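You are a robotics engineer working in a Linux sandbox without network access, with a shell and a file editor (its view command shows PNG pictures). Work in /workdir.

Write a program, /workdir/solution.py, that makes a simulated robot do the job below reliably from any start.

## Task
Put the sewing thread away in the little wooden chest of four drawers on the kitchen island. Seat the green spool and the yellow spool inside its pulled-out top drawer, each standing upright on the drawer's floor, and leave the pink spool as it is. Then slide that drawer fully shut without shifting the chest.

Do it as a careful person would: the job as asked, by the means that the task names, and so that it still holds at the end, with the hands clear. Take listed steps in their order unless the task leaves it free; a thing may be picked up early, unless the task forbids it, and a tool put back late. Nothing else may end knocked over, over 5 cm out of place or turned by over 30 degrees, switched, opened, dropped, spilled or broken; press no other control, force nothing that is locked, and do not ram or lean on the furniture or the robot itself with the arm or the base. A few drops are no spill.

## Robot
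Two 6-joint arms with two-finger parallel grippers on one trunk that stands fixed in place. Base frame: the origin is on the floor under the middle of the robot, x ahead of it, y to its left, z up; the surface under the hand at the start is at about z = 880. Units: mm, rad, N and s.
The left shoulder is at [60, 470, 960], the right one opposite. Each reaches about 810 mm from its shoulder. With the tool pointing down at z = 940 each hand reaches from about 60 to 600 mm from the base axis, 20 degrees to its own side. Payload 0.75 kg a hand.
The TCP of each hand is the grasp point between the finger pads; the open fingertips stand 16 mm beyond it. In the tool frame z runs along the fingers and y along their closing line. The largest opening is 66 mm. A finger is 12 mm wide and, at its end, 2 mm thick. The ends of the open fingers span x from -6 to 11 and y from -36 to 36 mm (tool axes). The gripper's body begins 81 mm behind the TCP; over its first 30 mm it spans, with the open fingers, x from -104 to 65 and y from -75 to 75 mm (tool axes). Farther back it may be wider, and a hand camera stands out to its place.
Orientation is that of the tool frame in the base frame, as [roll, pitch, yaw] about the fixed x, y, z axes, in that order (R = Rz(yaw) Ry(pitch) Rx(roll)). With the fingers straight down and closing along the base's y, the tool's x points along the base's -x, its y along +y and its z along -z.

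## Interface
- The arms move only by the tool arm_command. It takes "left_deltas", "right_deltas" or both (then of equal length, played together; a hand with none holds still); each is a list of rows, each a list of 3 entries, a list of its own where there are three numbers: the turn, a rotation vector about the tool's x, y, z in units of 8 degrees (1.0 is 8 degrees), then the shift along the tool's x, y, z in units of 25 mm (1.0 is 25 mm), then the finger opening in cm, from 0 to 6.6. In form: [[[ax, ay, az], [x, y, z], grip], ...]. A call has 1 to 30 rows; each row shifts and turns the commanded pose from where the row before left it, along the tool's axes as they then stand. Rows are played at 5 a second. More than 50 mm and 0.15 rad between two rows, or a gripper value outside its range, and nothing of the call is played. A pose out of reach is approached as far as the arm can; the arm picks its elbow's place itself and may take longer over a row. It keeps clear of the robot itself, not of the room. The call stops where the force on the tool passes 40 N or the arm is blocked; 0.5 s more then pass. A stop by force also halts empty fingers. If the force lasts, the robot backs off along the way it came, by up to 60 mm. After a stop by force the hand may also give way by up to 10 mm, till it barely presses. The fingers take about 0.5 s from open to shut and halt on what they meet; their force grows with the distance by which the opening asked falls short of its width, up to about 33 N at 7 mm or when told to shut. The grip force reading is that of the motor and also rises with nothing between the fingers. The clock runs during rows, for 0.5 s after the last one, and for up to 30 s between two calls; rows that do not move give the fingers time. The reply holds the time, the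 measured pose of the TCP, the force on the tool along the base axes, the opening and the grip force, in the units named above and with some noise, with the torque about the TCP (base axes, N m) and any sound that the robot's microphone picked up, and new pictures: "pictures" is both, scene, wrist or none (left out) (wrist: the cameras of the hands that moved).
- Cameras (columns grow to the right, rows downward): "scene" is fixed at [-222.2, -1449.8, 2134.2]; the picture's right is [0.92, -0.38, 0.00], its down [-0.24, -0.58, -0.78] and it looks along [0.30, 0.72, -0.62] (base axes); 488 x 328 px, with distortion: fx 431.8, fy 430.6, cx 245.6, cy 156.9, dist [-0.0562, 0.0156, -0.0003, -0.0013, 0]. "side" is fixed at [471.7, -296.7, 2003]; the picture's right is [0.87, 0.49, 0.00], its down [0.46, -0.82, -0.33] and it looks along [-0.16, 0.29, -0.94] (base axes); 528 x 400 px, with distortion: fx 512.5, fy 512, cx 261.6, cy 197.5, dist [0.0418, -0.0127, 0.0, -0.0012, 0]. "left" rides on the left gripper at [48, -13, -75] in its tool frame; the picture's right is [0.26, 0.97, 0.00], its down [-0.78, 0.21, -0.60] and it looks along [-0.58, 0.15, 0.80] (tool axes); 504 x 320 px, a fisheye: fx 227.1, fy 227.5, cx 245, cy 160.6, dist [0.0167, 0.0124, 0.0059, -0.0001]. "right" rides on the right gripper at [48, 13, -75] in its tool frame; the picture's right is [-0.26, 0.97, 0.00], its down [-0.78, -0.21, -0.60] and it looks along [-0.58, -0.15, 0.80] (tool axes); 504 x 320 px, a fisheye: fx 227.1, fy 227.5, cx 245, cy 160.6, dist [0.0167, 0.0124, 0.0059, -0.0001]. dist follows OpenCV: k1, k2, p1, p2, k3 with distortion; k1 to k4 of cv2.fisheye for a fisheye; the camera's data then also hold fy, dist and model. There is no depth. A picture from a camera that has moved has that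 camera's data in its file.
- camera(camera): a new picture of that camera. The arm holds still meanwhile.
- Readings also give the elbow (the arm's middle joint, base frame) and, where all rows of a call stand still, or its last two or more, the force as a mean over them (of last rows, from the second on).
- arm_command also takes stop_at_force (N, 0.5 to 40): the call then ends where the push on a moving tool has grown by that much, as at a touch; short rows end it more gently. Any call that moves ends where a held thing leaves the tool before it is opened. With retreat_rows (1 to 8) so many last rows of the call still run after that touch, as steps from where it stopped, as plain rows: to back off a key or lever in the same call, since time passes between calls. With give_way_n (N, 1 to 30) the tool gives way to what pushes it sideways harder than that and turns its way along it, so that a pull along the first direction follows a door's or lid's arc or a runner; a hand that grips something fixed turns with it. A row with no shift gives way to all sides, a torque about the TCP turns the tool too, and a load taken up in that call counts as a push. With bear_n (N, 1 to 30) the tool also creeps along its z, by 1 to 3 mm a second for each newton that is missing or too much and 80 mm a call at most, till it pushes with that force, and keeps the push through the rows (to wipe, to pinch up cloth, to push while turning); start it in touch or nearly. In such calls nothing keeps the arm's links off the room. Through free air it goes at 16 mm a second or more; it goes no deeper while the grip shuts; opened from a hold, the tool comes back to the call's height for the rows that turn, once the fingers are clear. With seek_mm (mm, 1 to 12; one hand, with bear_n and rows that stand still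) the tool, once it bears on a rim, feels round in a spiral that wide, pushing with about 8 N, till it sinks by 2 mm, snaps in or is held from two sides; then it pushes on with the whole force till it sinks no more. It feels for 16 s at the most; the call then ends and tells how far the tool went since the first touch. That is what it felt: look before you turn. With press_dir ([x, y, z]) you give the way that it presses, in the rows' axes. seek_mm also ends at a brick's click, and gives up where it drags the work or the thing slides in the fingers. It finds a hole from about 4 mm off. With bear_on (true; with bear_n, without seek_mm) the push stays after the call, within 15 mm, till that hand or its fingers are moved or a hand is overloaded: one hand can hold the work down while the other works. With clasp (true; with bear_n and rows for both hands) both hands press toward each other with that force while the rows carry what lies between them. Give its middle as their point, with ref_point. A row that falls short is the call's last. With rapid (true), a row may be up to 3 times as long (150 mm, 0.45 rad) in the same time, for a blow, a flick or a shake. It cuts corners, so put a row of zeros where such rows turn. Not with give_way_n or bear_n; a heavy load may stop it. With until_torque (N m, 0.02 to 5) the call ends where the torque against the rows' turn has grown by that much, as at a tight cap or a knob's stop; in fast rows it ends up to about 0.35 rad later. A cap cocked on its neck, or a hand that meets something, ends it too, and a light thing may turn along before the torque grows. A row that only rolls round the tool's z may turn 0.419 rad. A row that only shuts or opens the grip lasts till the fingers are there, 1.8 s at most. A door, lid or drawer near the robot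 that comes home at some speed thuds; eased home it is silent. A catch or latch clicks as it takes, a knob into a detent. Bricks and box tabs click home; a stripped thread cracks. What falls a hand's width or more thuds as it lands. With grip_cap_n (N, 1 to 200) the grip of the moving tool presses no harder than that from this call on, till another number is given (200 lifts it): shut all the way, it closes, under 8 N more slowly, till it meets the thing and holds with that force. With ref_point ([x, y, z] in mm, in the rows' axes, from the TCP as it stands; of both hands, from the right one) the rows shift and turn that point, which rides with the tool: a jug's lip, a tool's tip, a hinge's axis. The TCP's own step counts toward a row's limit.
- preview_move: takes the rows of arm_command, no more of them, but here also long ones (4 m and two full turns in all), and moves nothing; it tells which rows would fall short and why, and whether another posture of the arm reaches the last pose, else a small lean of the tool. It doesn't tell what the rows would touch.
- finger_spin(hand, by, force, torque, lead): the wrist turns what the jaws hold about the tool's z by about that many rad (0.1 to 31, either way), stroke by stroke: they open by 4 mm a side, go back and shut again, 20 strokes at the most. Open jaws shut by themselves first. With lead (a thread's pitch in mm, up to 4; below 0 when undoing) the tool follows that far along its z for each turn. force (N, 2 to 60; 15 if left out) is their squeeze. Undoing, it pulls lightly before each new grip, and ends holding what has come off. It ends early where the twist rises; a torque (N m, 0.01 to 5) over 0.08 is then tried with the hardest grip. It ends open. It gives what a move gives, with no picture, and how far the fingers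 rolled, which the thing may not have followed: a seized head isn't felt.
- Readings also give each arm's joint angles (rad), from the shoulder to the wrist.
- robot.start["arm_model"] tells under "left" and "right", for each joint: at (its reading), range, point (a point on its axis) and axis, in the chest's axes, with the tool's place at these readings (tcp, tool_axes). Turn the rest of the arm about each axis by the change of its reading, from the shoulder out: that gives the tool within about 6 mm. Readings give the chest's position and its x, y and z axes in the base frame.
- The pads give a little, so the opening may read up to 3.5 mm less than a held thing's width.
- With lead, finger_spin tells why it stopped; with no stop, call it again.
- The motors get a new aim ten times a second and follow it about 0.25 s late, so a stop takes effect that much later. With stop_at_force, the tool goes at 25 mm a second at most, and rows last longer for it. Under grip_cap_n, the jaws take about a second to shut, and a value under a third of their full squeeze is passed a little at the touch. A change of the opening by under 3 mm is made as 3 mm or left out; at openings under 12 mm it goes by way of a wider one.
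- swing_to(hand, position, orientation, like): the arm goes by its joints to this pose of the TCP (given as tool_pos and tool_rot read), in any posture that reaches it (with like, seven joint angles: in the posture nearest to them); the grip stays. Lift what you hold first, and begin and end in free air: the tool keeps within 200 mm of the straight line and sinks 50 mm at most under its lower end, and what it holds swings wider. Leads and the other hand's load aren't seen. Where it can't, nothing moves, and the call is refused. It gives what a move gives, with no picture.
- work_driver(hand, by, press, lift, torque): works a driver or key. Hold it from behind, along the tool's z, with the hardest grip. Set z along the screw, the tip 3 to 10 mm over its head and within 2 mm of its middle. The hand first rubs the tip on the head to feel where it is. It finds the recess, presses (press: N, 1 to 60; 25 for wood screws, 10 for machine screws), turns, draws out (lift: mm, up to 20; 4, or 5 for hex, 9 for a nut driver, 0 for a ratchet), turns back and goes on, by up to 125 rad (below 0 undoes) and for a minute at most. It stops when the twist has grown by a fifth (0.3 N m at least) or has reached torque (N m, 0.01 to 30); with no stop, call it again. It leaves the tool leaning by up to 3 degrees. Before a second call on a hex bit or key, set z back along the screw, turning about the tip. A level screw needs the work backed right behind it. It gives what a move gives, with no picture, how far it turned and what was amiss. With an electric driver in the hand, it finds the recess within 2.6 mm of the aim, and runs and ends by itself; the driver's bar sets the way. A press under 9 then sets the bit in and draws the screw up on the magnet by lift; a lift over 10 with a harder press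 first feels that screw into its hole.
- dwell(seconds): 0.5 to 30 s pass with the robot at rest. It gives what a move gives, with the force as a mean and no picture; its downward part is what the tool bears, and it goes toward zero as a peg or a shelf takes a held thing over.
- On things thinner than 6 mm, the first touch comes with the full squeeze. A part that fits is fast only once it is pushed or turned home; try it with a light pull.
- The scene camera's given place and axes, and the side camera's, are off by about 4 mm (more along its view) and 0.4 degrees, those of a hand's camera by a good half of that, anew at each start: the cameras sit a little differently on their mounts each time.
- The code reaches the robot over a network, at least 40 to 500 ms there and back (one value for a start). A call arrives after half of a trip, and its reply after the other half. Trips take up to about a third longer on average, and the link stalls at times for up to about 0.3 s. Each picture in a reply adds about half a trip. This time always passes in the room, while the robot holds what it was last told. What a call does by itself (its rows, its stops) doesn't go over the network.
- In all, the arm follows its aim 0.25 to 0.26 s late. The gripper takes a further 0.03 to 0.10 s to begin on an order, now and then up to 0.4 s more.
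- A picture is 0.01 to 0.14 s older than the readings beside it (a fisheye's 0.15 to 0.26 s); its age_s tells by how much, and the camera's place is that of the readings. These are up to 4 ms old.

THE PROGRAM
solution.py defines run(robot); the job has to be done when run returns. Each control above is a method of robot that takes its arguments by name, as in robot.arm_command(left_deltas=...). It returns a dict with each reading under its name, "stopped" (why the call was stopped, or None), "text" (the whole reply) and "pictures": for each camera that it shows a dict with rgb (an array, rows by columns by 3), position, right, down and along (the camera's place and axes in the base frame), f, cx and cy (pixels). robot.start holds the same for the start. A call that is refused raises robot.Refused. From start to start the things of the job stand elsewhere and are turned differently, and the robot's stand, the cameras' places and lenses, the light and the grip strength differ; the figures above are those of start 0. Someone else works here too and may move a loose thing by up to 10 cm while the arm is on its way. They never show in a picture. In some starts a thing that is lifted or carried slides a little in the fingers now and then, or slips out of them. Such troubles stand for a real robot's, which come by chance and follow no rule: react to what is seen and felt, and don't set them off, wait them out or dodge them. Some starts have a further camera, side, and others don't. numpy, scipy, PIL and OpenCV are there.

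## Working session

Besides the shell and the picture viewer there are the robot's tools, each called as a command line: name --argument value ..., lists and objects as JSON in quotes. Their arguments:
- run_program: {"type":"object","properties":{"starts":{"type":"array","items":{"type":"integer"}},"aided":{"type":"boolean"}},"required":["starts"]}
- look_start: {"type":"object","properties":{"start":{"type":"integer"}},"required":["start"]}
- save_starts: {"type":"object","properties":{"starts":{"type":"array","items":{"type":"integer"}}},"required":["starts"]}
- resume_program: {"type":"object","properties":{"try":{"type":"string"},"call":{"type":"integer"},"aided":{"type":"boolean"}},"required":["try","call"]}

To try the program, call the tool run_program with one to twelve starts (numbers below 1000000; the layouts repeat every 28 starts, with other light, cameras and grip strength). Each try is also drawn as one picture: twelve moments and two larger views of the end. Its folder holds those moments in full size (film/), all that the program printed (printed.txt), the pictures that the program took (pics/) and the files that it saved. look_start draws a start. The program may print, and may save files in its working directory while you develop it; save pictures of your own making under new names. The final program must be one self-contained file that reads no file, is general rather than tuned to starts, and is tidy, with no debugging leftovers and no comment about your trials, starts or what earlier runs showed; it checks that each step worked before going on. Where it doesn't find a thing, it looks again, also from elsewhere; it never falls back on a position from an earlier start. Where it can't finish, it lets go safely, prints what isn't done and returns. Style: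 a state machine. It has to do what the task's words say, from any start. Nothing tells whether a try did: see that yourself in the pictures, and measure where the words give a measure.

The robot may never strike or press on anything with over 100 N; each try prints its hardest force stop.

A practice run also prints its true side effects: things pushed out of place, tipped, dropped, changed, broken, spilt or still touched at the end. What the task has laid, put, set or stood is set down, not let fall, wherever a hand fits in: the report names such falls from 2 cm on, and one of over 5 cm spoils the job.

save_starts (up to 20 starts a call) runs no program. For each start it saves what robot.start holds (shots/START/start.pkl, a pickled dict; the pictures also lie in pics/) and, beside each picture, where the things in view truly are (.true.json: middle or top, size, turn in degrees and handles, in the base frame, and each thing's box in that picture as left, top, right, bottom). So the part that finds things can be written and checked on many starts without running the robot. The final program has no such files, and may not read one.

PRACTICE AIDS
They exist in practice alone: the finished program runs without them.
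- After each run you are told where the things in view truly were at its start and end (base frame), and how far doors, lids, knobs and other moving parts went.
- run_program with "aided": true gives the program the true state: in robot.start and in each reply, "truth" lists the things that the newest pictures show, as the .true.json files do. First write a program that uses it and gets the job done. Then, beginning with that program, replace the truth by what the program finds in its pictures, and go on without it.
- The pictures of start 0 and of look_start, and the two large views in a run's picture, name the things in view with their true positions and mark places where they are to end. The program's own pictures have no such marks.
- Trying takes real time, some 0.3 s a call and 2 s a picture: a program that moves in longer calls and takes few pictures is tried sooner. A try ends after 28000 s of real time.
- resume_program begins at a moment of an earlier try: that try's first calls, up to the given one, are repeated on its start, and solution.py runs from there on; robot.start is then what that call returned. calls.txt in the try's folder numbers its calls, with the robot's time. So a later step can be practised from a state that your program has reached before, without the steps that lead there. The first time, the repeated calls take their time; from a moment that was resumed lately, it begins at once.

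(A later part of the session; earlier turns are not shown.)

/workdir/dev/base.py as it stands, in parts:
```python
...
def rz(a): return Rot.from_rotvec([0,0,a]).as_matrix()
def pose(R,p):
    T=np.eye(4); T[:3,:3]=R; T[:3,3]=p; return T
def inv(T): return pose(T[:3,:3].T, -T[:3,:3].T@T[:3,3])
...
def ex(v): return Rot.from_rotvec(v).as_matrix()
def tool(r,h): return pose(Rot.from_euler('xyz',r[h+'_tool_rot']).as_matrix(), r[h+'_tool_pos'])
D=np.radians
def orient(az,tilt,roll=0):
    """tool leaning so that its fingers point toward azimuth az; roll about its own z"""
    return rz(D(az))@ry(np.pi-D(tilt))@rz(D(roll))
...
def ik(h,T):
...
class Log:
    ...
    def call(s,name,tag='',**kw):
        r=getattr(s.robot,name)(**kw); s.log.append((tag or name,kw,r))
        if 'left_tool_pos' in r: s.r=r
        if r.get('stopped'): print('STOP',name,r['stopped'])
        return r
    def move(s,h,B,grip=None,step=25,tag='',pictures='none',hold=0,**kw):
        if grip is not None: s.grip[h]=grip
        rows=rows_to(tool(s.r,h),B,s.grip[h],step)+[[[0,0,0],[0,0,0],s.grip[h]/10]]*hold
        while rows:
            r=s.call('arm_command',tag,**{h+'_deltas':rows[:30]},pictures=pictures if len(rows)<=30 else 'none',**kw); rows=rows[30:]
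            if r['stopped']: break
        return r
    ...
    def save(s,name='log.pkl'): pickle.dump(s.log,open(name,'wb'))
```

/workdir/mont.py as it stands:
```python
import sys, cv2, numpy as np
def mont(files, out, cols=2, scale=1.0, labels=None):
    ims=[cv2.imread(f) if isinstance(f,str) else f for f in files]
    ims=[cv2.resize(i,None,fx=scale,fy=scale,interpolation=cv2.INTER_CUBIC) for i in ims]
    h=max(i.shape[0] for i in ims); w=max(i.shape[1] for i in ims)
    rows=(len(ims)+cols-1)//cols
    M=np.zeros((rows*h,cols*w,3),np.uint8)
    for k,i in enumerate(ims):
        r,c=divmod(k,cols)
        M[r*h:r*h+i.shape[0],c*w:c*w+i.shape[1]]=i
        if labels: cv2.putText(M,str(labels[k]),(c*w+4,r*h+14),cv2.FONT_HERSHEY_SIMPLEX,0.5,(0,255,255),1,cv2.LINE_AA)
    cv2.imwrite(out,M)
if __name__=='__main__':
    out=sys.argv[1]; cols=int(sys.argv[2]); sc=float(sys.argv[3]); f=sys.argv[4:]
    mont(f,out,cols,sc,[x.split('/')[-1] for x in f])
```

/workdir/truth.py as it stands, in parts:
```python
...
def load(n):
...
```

View /workdir/v/a.png

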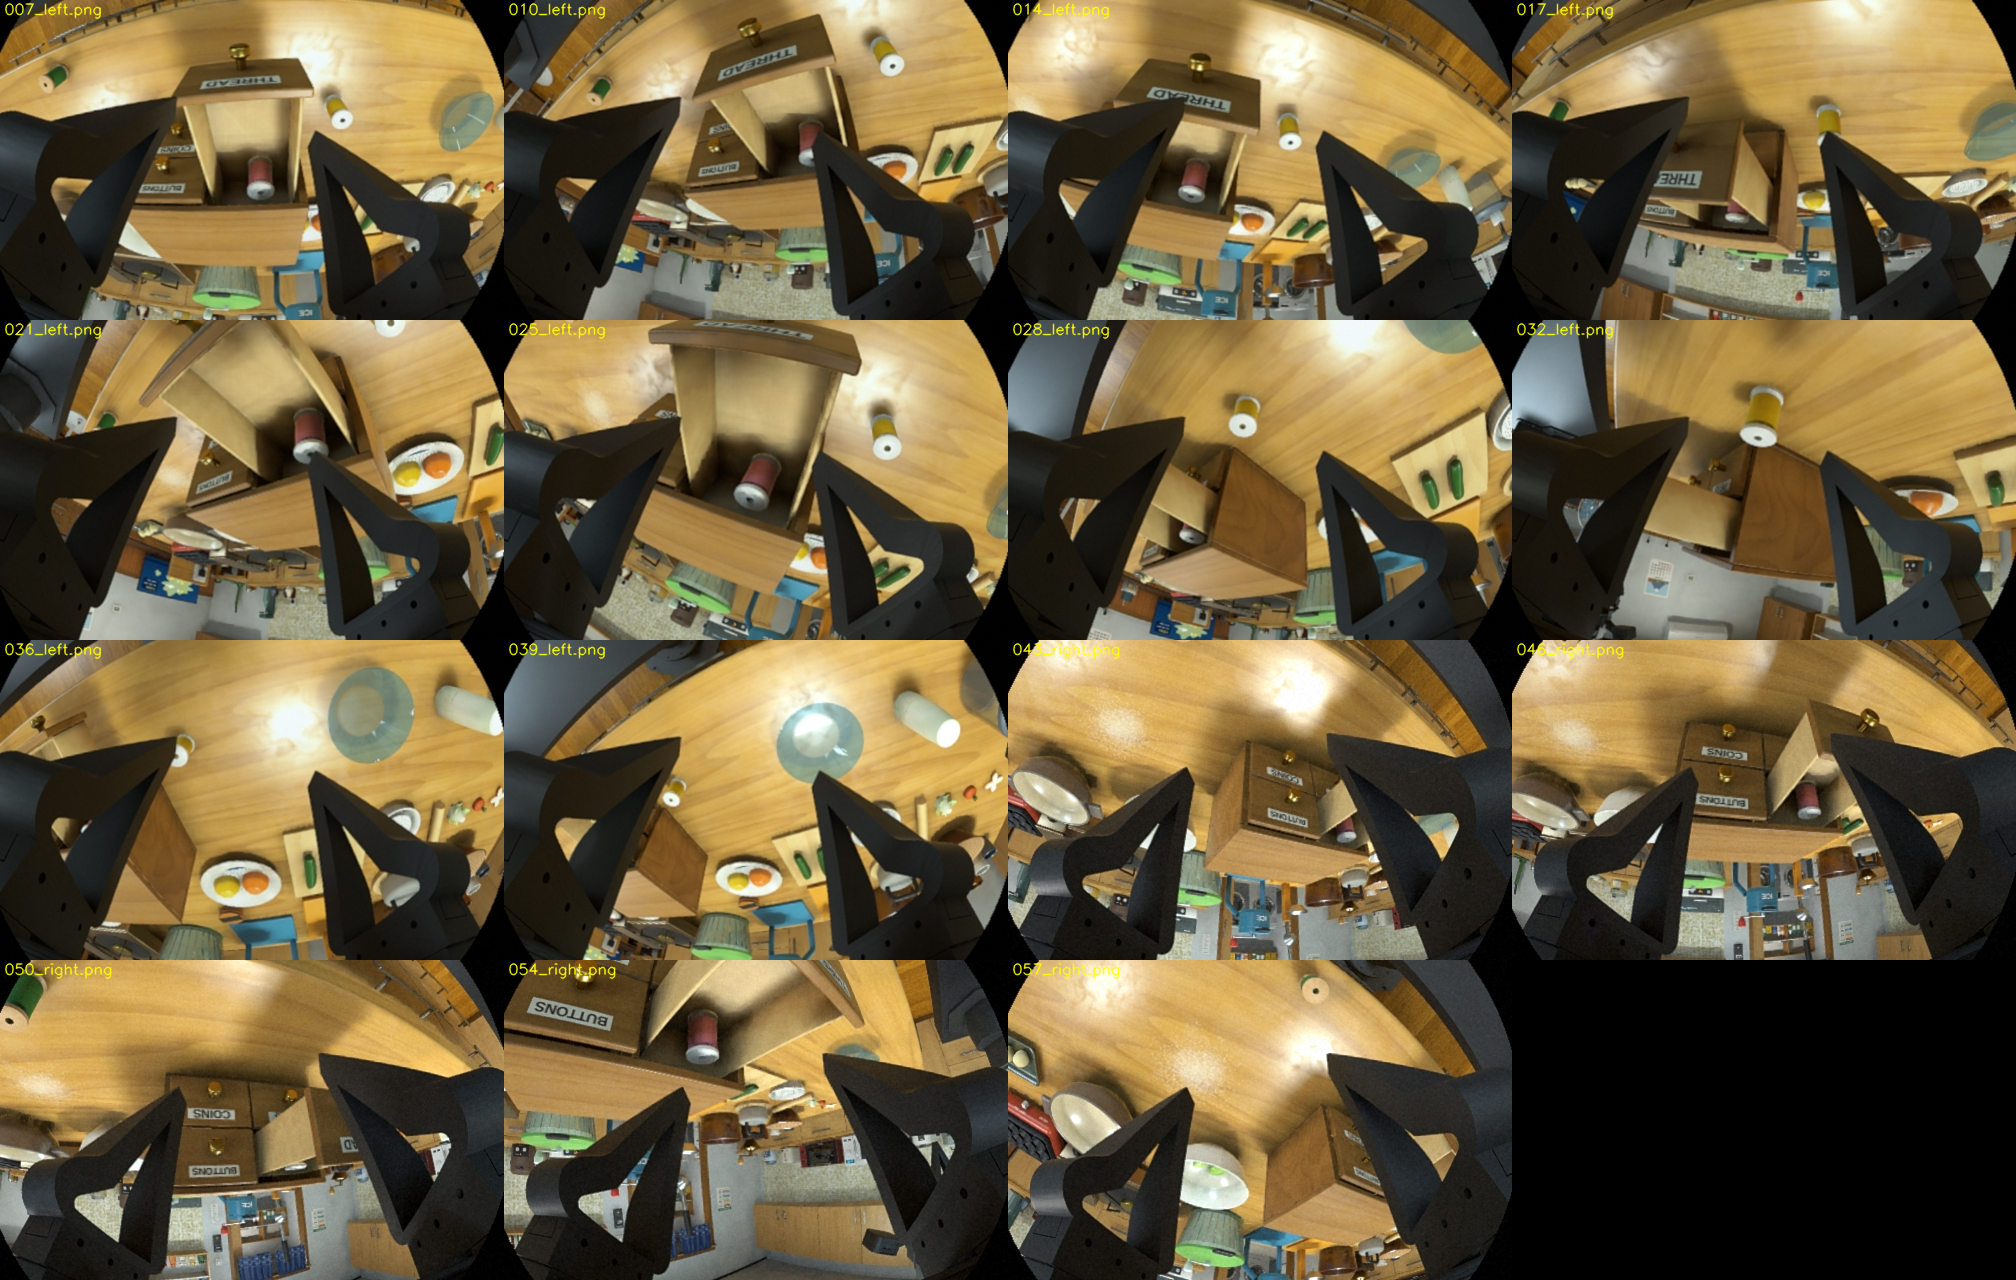

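```bash
cd /workdir; cat > dev/ex2.py <<'E'
def lookpose(h,campos,target,up=(0,0,1),roll=0):
    """tool pose whose camera stands at campos and looks at target; picture's down is world up"""
    a=np.array(target,float)-campos; a/=np.linalg.norm(a)
    d=np.array(up,float)-a*(a@up); d/=np.linalg.norm(d); r=np.cross(d,a)
    Rc=np.c_[r,d,a]@rz(D(roll))
    return pose(Rc,campos)@inv(TC[h])
TC={}
def run(robot):
    L=Log(robot)
    for h in ('left','right'):
        p=robot.start['pictures'][h]
        TC[h]=inv(tool(robot.start,h))@pose(np.c_[p['right'],p['down'],p['along']],p['position'])
        print(h,np.round(TC[h],4).tolist())
    try:
        def go(h,B,grip=None,pic=None):
            if ik(h,B) is None: print('no ik'); return
            print(ik(h,B))
            L.move(h,B,grip,hold=1); L.move(h,B,hold=1)
            if pic: L.call('camera',camera=pic)
        go('right',pose(orient(80,50),[230,-200,1150]))
        go('left',pose(orient(-90,0),[230,30,1080]),pic='right')
        go('left',pose(orient(-90,0),[230,30,1080]),grip=0,pic='right')
        go('left',pose(orient(-90,0),[230,30,1080]),grip=28,pic='right')
        go('left',pose(orient(-90,0,-90),[230,0,1080]),grip=28,pic='right')
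        go('left',pose(orient(-90,0,-90),[230,0,1080]),grip=66,pic='right')
        go('left',pose(orient(-90,0,90),[230,0,1080]),grip=66,pic='right')
        go('left',pose(orient(-90,0,135),[230,0,1080]),grip=66,pic='right')
        go('left',pose(orient(-90,0,0),[230,60,1080]),grip=66)
        go('left',pose(orient(-90,0,-150),[230,20,1080]),grip=66,pic='right')
        go('left',pose(orient(-90,0,-90),[230,60,1080]),grip=66)
        go('left',pose(orient(-80,50,0),[200,100,1180]),grip=66,pic='right')
        go('right',pose(orient(45,10),[250,-300,1120]))
        go('left',pose(orient(-30,10,0),[230,100,1100]),grip=0,pic='left')
        go('left',pose(orient(-30,10,0),[230,100,1100]),grip=28,pic='left')
        go('left',pose(orient(-30,10,0),[230,100,1100]),grip=45,pic='left')
    finally:
        L.save()
E
cat dev/base.py dev/ex2.py > solution.py; ls runs/003_start1/film; python3 -c "
import cv2,glob
for f in sorted(glob.glob('runs/003_start1/film/*'))[:20]: print(f,cv2.imread(f).shape)"
```

```text
00_0s.png
01_6s.png
02_14s.png
03_21s.png
04_26s.png
05_32s.png
06_32s.png
07_37s.png
08_43s.png
09_50s.png
10_55s.png
11_60s.png
runs/003_start1/film/00_0s.png (400, 640, 3)
runs/003_start1/film/01_6s.png (400, 640, 3)
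runs/003_start1/film/02_14s.png (400, 640, 3)
runs/003_start1/film/03_21s.png (400, 640, 3)
runs/003_start1/film/04_26s.png (400, 640, 3)
runs/003_start1/film/05_32s.png (400, 640, 3)
runs/003_start1/film/06_32s.png (400, 640, 3)
runs/003_start1/film/07_37s.png (400, 640, 3)
runs/003_start1/film/08_43s.png (400, 640, 3)
runs/003_start1/film/09_50s.png (400, 640, 3)
runs/003_start1/film/10_55s.png (400, 640, 3)
runs/003_start1/film/11_60s.png (400, 640, 3)
```

run_program --starts '[6]' --aided true

```text
start 6: the program ran to its end; ended at 64 s after 44 calls; force stops 0; side effects: none; picture: runs/004_start6/film.png
truly, at the start (base frame, mm): thread spool middle [433.0, -293.0, 901.0], turned 85.0 degrees; thread drawer top [431.0, 50.0, 959.0], turned -90.0 degrees; thread spool middle [426.0, 143.0, 901.0], turned 149.0 degrees; thread drawer middle [407.0, 50.0, 976.0], slid to 112.0 (shut 0.0, open 112.0); thread spool middle [471.0, 58.0, 981.0], turned -180.0 degrees; buttons drawer middle [519.0, -50.0, 976.0], slid to 0.0 (shut 0.0, open 112.0); coins drawer middle [519.0, -50.0, 911.0], slid to 0.0 (shut 0.0, open 112.0); pegs drawer middle [519.0, 50.0, 911.0], slid to -0.0 (shut 0.0, open 112.0); little sewing chest middle [550.0, 0.0, 953.0], turned -90.0 degrees; ice dish middle [450.0, 400.0, 898.0], turned 90.0 degrees; seasoning top drawer middle [438.0, 220.0, 729.0], slid to 0.0 (shut 0.0, open 276.0); tableware top drawer middle [440.0, -220.0, 748.0], slid to 0.0 (shut 0.0, open 276.0); white radish piece middle [450.0, 550.0, 930.0], turned 90.0 degrees
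truly, at the end (base frame, mm): thread spool middle [433.0, -293.0, 901.0], turned 85.0 degrees; thread drawer top [431.0, 50.0, 959.0], turned -90.0 degrees; thread spool middle [426.0, 143.0, 901.0], turned 149.0 degrees; thread drawer middle [407.0, 50.0, 976.0], slid to 112.0 (shut 0.0, open 112.0); thread spool middle [471.0, 58.0, 981.0], turned -180.0 degrees; pegs drawer middle [519.0, 50.0, 911.0], slid to -0.0 (shut 0.0, open 112.0); buttons drawer middle [519.0, -50.0, 976.0], slid to 0.0 (shut 0.0, open 112.0); little sewing chest middle [550.0, 0.0, 953.0], turned -90.0 degrees; coins drawer middle [519.0, -50.0, 911.0], slid to 0.0 (shut 0.0, open 112.0); ice dish middle [450.0, 400.0, 898.0], turned 90.0 degrees; tableware top drawer middle [440.0, -220.0, 748.0], slid to 0.0 (shut 0.0, open 276.0); seasoning top drawer middle [438.0, 220.0, 729.0], slid to 0.0 (shut 0.0, open 276.0)
truly, parts that move: thread drawer slides from 0 (shut) to 112 (open) mm: 112 at the start, 112 to 112 on the way, 112 at the end; buttons drawer slides from 0 (shut) to 112 (open) mm: 0 at the start, 0 to 0 on the way, 0 at the end; coins drawer slides from 0 (shut) to 112 (open) mm: 0 at the start, 0 to 0 on the way, 0 at the end; pegs drawer slides from 0 (shut) to 112 (open) mm: -0 at the start, -0 to -0 on the way, -0 at the end; seasoning top drawer slides from 0 (shut) to 276 (open) mm: 0 at the start, 0 to 0 on the way, 0 at the end; tableware top drawer slides from 0 (shut) to 276 (open) mm: 0 at the start, 0 to 0 on the way, 0 at the end
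left [[0.2556, -0.7766, -0.5759, 47.7265], [0.9668, 0.2049, 0.1527, -12.8421], [-0.0007, -0.5957, 0.8031, -74.3808], [0.0, 0.0, 0.0, 1.0]]
right [[-0.2551, -0.7761, -0.5767, 48.1989], [0.967, -0.2052, -0.1516, 12.541], [-0.0008, -0.5962, 0.8029, -74.3282], [0.0, 0.0, 0.0, 1.0]]
[ 0.69 -0.57  0.    2.03  0.61  1.04 -0.84]
[ 1.2   0.44  0.    0.89  0.    1.82 -0.37]
[ 1.2   0.44  0.    0.89  0.    1.82 -0.37]
[ 1.2   0.44  0.    0.89  0.    1.82 -0.37]
[1.22 0.6  0.   0.6  0.   1.94 1.22]
[1.22 0.6  0.   0.6  0.   1.94 1.22]
[ 1.22  0.6   0.    0.6   0.    1.94 -1.92]
[ 1.22  0.6   0.    0.6   0.    1.94 -2.7 ]
[ 1.18  0.31  0.    1.08  0.    1.75 -0.39]
[1.21 0.49 0.   0.81 0.   1.85 2.26]
[1.18 0.31 0.   1.08 0.   1.75 1.18]
[ 1.09 -0.36  0.    1.77  0.3   0.9  -0.39]
[ 0.72 -0.44  0.    1.81  0.01  1.6  -0.06]
[ 1.19  0.08  0.    1.35 -0.11  1.58  0.66]
[ 1.19  0.08  0.    1.35 -0.11  1.58  0.66]
[ 1.19  0.08  0.    1.35 -0.11  1.58  0.66]
```

```bash
cd /workdir; python3 mont.py v/a.png 4 1 $(ls runs/004_start6/pics/*.png | grep -v 000_)
```

```text
(no output)
```

View /workdir/v/a.png

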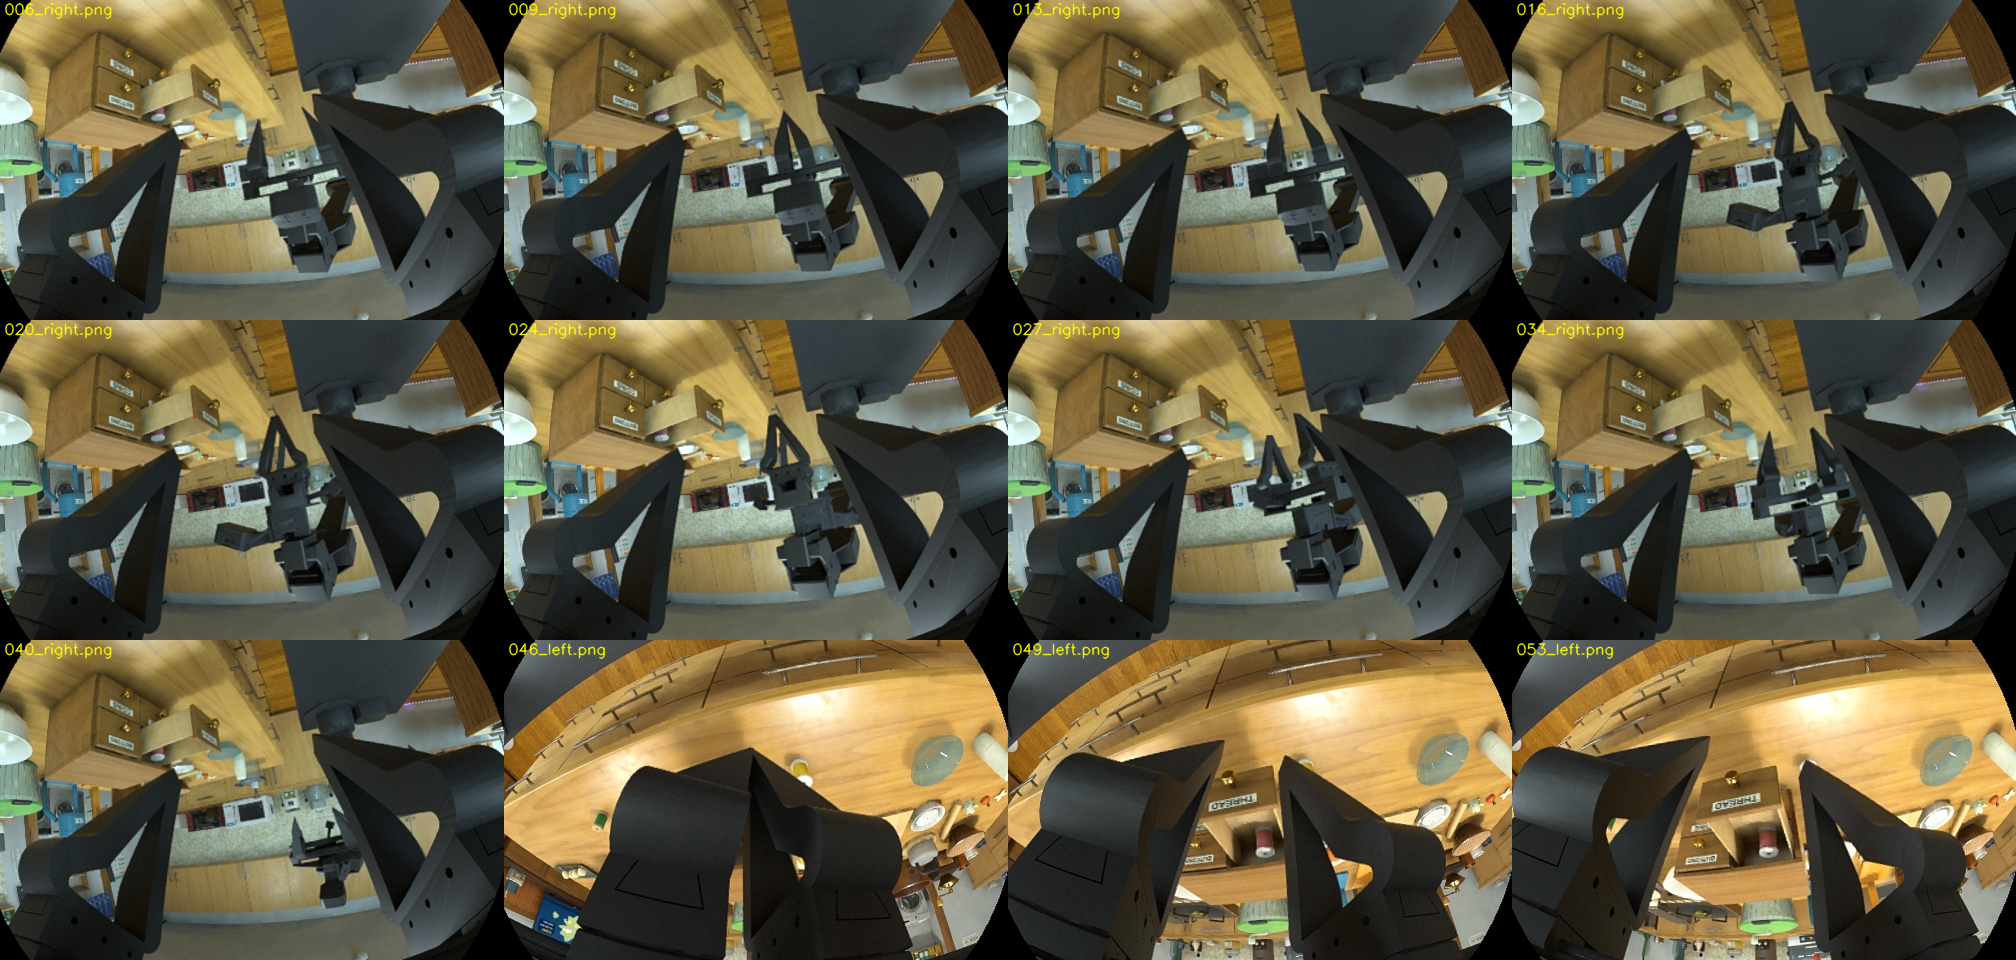

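```bash
cd /workdir; cat >> dev/base.py <<'E'
def campose(p): return pose(np.c_[p['right'],p['down'],p['along']],p['position'])
def proj(p,X,T=None):
    T=campose(p) if T is None else T
    c=(np.asarray(X,float)-T[:3,3])@T[:3,:3]
    r=np.hypot(c[...,0],c[...,1])+1e-9; k=p['dist']
    if p['model']=='fisheye':
        t=np.arctan2(r,c[...,2]); s=t*(1+k[0]*t**2+k[1]*t**4+k[2]*t**6+k[3]*t**8)/r
        x,y=c[...,0]*s,c[...,1]*s
    else:
        a,b=c[...,0]/c[...,2],c[...,1]/c[...,2]; q=a*a+b*b; s=1+k[0]*q+k[1]*q*q+k[4]*q**3
        x=a*s+2*k[2]*a*b+k[3]*(q+2*a*a); y=b*s+k[2]*(q+2*b*b)+2*k[3]*a*b
    return np.stack([p['f']*x+p['cx'],p['fy']*y+p['cy']],-1)
E
cat > dev/t1.py <<'E'
import sys; sys.path[:0]=['/workdir','/workdir/dev']
from base import *
from mont import mont
log=pickle.load(open('/workdir/runs/004_start6/log.pkl','rb'))
last=None; V=[]
for tag,kw,r in log:
    if 'left_tool_pos' in r: last=r
    if tag=='camera': V.append((r['pictures'][kw['camera']],last))
ims=[]
for i,ax in ((0,1),(2,1),(4,0),(5,0)):
    p,r=V[i]; T=tool(r,'left'); s=2.6
    u,v=np.meshgrid(np.arange(-130*s,130*s)/s,np.arange(-240*s,50*s)/s)
    X=np.zeros(u.shape+(3,)); X[...,ax]=u; X[...,2]=v
    uv=proj(p,X@T[:3,:3].T+T[:3,3]).astype(np.float32)
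    im=cv2.remap(p['rgb'][...,::-1],uv[...,0],uv[...,1],cv2.INTER_CUBIC)
    im=(255*(im/255.)**0.55).astype(np.uint8)
    for a in range(-120,130,20):
        for b in range(-240,50,20): cv2.circle(im,(int((a+130)*s),int((b+240)*s)),2,(0,0,255) if a==0 or b==0 else (255,255,0),-1)
    ims.append(im); print((campose(p)[:3,3]-T[:3,3])@T[:3,:3])
mont(ims,'/workdir/v/a.png',2)
E
python3 dev/t1.py
```

```text
[-316.45  -30.32  -76.51]
[-314.76  -29.99  -80.32]
[  28.53 -285.69  -79.46]
[-29.82 285.12 -84.86]
```

View /workdir/v/a.png

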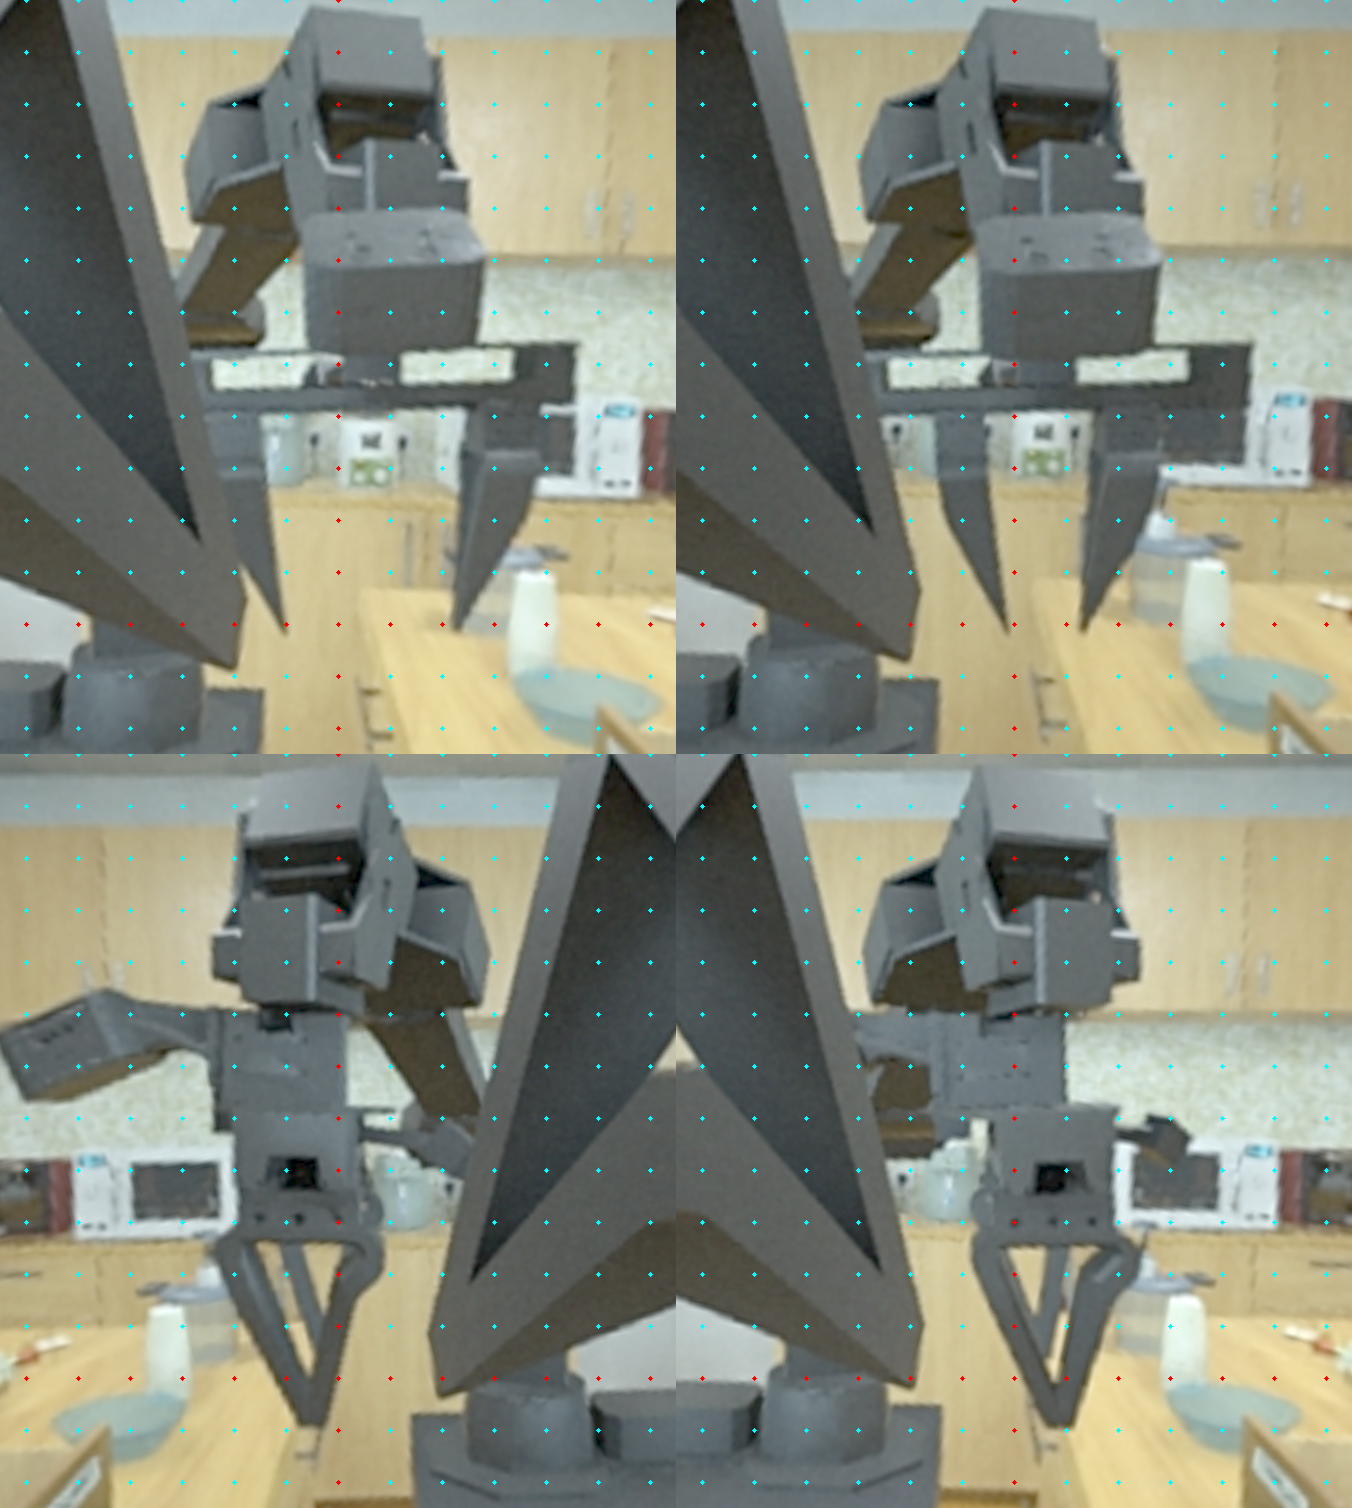

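```bash
cd /workdir; cat > dev/zoom.py <<'E'
import sys,cv2,numpy as np
def zoom(f,x0,y0,x1,y1,s,gamma=0.8,grid=20):
    im=cv2.imread(f) if isinstance(f,str) else f
    M=np.array([[s,0,-x0*s],[0,s,-y0*s]],float)
    o=cv2.warpAffine(im,M,(int((x1-x0)*s),int((y1-y0)*s)),flags=cv2.INTER_CUBIC)
    o=(255*(o/255.)**gamma).astype(np.uint8)
    if grid:
        for x in range(-(-x0//grid)*grid,x1,grid):
            cv2.putText(o,str(x),(int((x-x0)*s)-10,10),0,0.35,(0,255,255),1)
            for y in range(-(-y0//grid)*grid,y1,grid):
                cv2.circle(o,(int((x-x0)*s),int((y-y0)*s)),1,(255,0,0),-1)
        for y in range(-(-y0//grid)*grid,y1,grid): cv2.putText(o,str(y),(0,int((y-y0)*s)+4),0,0.35,(0,255,255),1)
    return o
E
python3 -c "
import sys; sys.path[:0]=['/workdir/dev']
from zoom import *; from mont import mont
P='runs/003_start1/pics/'
mont([zoom(P+'007_left.png',110,30,370,280,3.4),zoom(P+'025_left.png',110,0,400,270,3.1),zoom(P+'046_right.png',140,40,400,240,3.4),zoom(P+'054_right.png',0,0,380,200,2.4)],'v/a.png',2)"
```

```text
(no output)
```

View /workdir/v/a.png

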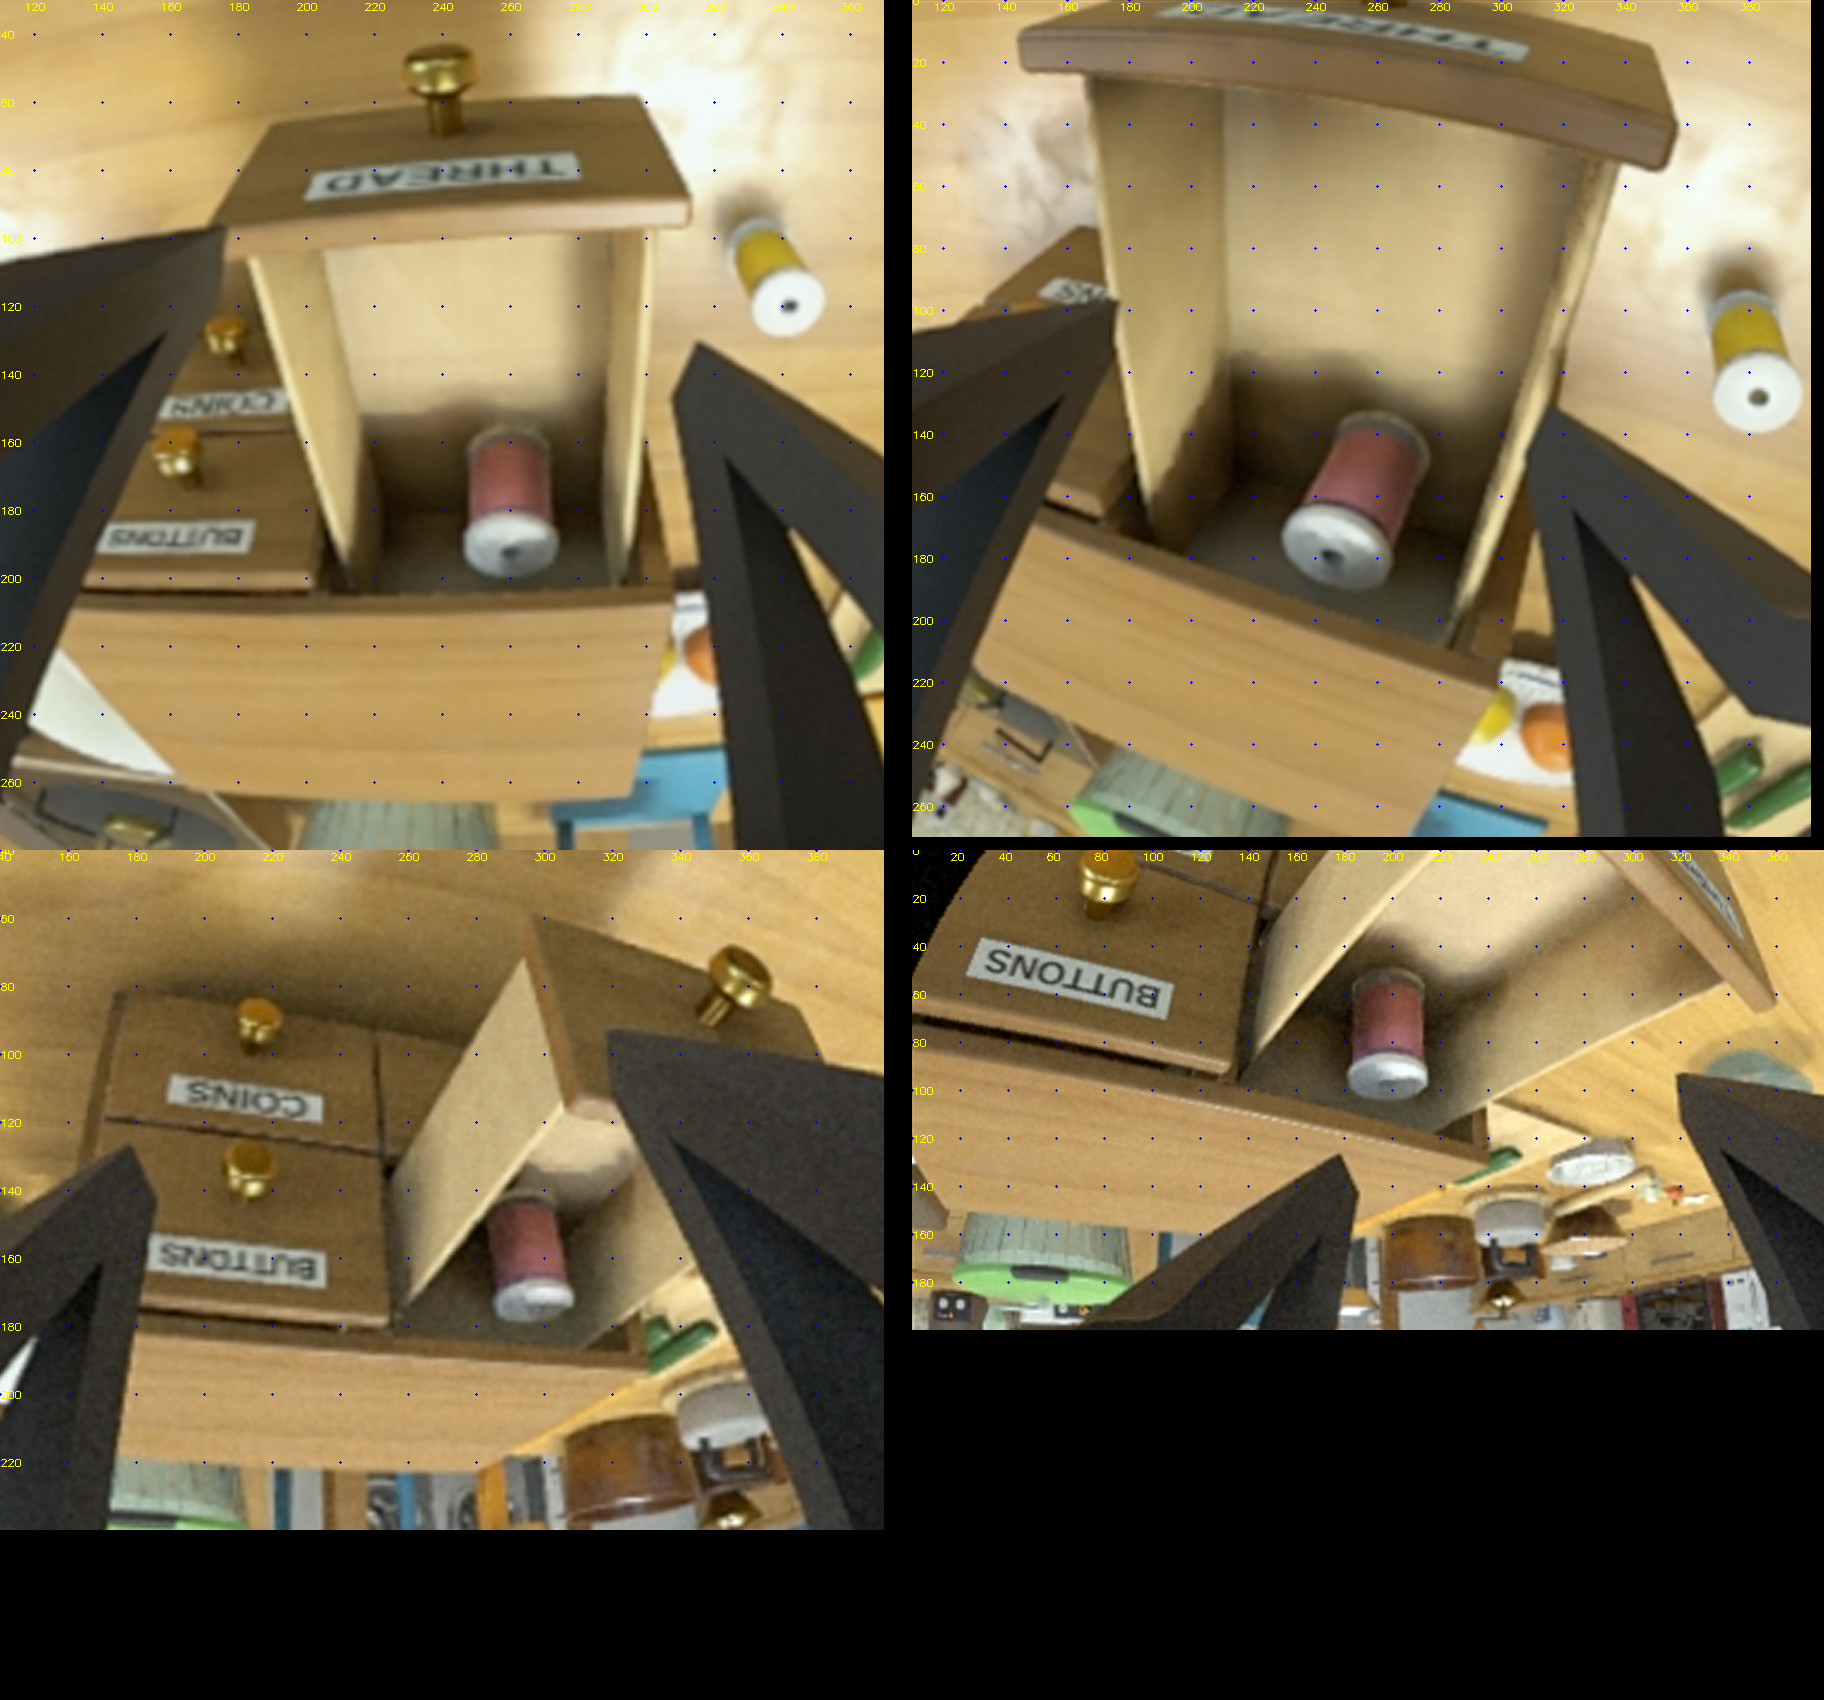

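```bash
cd /workdir; cat > dev/t2.py <<'E'
import sys; sys.path[:0]=['/workdir','/workdir/dev']
from base import *
from scipy.optimize import least_squares
import json
P='/workdir/runs/003_start1/pics/'
names=['tf','wf','z0','z1','lw','l0','l1','wo','zt','tb']
x0=np.array([8,49,75,138,28,112,126,42,128,6.])
def pts(m):
    tf,wf,z0,z1,lw,l0,l1,wo,zt,tb=m; F=-112-tf
    A=[((272,125),(F,50-wf,z0)),((640,95),(F,50+wf,z0)),((691,199),(F,50+wf,z1)),((691,224),(-112,50+wf,z1)),
       ((317,172),(F,50-lw,l0)),((304,200),(F,50-lw,l1)),((575,152),(F,50+lw,l0)),((581,180),(F,50+lw,l1)),
       ((674,607),(0,106,146)),((631,796),(160,106,146)),((256,522),(-tf,-50+lw,l0)),((251,553),(-tf,-50+lw,l1)),((95,553),(-tf,-50-lw,l1)),
       ((511,549),(1,58,122.5)),((789,304),(-30,163,43)),((315,572),(-tf,-50+wf,z1))]
    B=[((1018,33),(F,50-wf,z1)),((1020,71),(-112,50-wf,z1)),((1679,122),(F,50+wf,z1)),((1664,172),(-112,50+wf,z1)),((1652,44),(F,50+wf,z0)),
       ((1530,45),(F,50+lw,l0)),((1526,62),(F,50+lw,l1)),((1499,690),(0,106,146)),((1331,552),(1,58,122.5)),((1758,397),(-30,163,43)),((1088,225),(-tf,-50-wf,z0-65))]
    C=[((169,1074),(-tf,-50-lw,l0-65)),((166,1098),(-tf,-50-lw,l1-65)),((323,1097),(-tf,-50+lw,l0-65)),((323,1123),(-tf,-50+lw,l1-65)),
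       ((327,1255),(-tf,-50+lw,l0)),((326,1286),(-tf,-50+lw,l1)),((148,1265),(-tf,-50-lw,l1)),((649,1367),(0,106,146)),((535,913),(F,50-wf,z0)),((580,1101),(F,50-wf,z1)),((566,1112),(-112,50-wf,z1)),
       ((535,1298),(1,58,122.5)),((386,1311),(-tf,-50+wf,z1)),((105,1118),(-tf,-50-wf,z0-1))]
    Dd=[((982,937),(-tf,-50-lw,l0)),((966,974),(-tf,-50-lw,l1)),((1174,983),(-tf,-50+lw,l0)),((1167,1019),(-tf,-50+lw,l1)),((1489,1161),(0,106,146)),((1387,1079),(1,58,122.5)),
        ((1777,997),(F,50+wf,z1)),((1765,1012),(-112,50+wf,z1)),((1232,1062),(-tf,-50+wf,z1))]
    f=lambda L,ox,oy,x0,y0,s:(np.array([[(u-ox)/s+x0,(v-oy)/s+y0] for (u,v),_ in L]),np.array([X for _,X in L],float))
    return [f(A,0,0,110,30,3.4),f(B,912,0,110,0,3.1),f(C,0,850,140,40,3.4),f(Dd,912,850,0,0,2.4)]
cams=[json.load(open(P+n+'.json')) for n in ('007_left','025_left','046_right','054_right')]
O=pose(np.eye(3),[420,-50,880])
def cp(c,d):
    T=inv(O)@campose(c); return pose(ex(d[:3]/100)@T[:3,:3],T[:3,3]+d[3:])
def res(x):
    return np.concatenate([(proj(c,X,cp(c,x[10+6*i:16+6*i]))-uv).ravel() for i,(c,(uv,X)) in enumerate(zip(cams,pts(x[:10])))]+[0.01*(x[:10]-x0)])
s=least_squares(res,np.r_[x0,np.zeros(24)],loss='soft_l1')
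print(dict(zip(names,s.x[:10].round(1)))); print(s.x[10:].reshape(4,6)*[.573,.573,.573,1,1,1]); print(s.fun.round(1))
E
python3 dev/t2.py
```

```text
{'tf': np.float64(7.0), 'wf': np.float64(48.7), 'z0': np.float64(74.2), 'z1': np.float64(136.5), 'lw': np.float64(28.1), 'l0': np.float64(115.6), 'l1': np.float64(127.9), 'wo': np.float64(42.0), 'zt': np.float64(128.0), 'tb': np.float64(6.0)}
[[ 1.2   2.64 -0.15  6.94  6.22  5.05]
 [ 0.73  2.66  0.13  6.55  6.79  3.  ]
 [-1.1  -6.25  0.9  -0.84 -1.15  1.95]
 [-1.89 -4.61  0.18 -3.77  5.42  1.9 ]]
[-0.3 -0.5 -0.3 -0.2  0.4 -1.2 -0.3  0.9 -0.3  1.2  0.2  0.1  0.2  1.2  0.1 -0.2  1.3 -1.7 -0.2  0.8  0.6 -0.1 -0.3 -0.4  0.2 -0.3 -0.1 -0.4  0.1  0.3 -1.8
  0.4 -0.7 -1.3  0.4 -0.4 -0.2 -0.5 -0.5 -0.1  0.8  1.   0.5  1.9 -1.2  0.7  0.3  0.1  1.1 -0.1  0.8 -0.6 -2.7 -0.   0.4 -0.2  0.3  0.5 -0.2 -0.3 -0.1 -0.3
 -0.3 -1.3  0.2 -0.4  0.1  0.4  0.2 -0.  -2.   0.3  0.6 -1.2 -0.2  1.5 -0.6  1.1  1.1  1.2 -0.3 -0.7 -0.4  0.  -0.2  0.3  0.2 -0.  -0.2 -0.4  3.   0.8  1.3
 -0.3 -0.   1.5 -4.4 -0.8 -0.1 -0.5 -0.  -0.  -0.  -0.   0.   0.   0.   0.   0.   0. ]
```

```bash
cd /workdir; python3 -c "
import sys; sys.path[:0]=['/workdir/dev']
from zoom import *; from mont import mont
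import numpy as np
P='runs/004_start6/pics/'
for h in ('left','right'):
    A=np.array([cv2.imread(f'shots/{n}/pics/000_{h}.png') for n in range(40)]).astype(float)
    cv2.imwrite(f'v/mean_{h}.png',A.mean(0).astype(np.uint8))
mont([zoom('v/mean_left.png',0,60,504,320,1.9,0.5),zoom(P+'053_left.png',0,60,504,320,1.9,0.5),zoom(P+'049_left.png',0,60,504,320,1.9,0.5),zoom(P+'046_left.png',0,60,504,320,1.9,0.5)],'v/a.png',2)"
```

```text
(no output)
```

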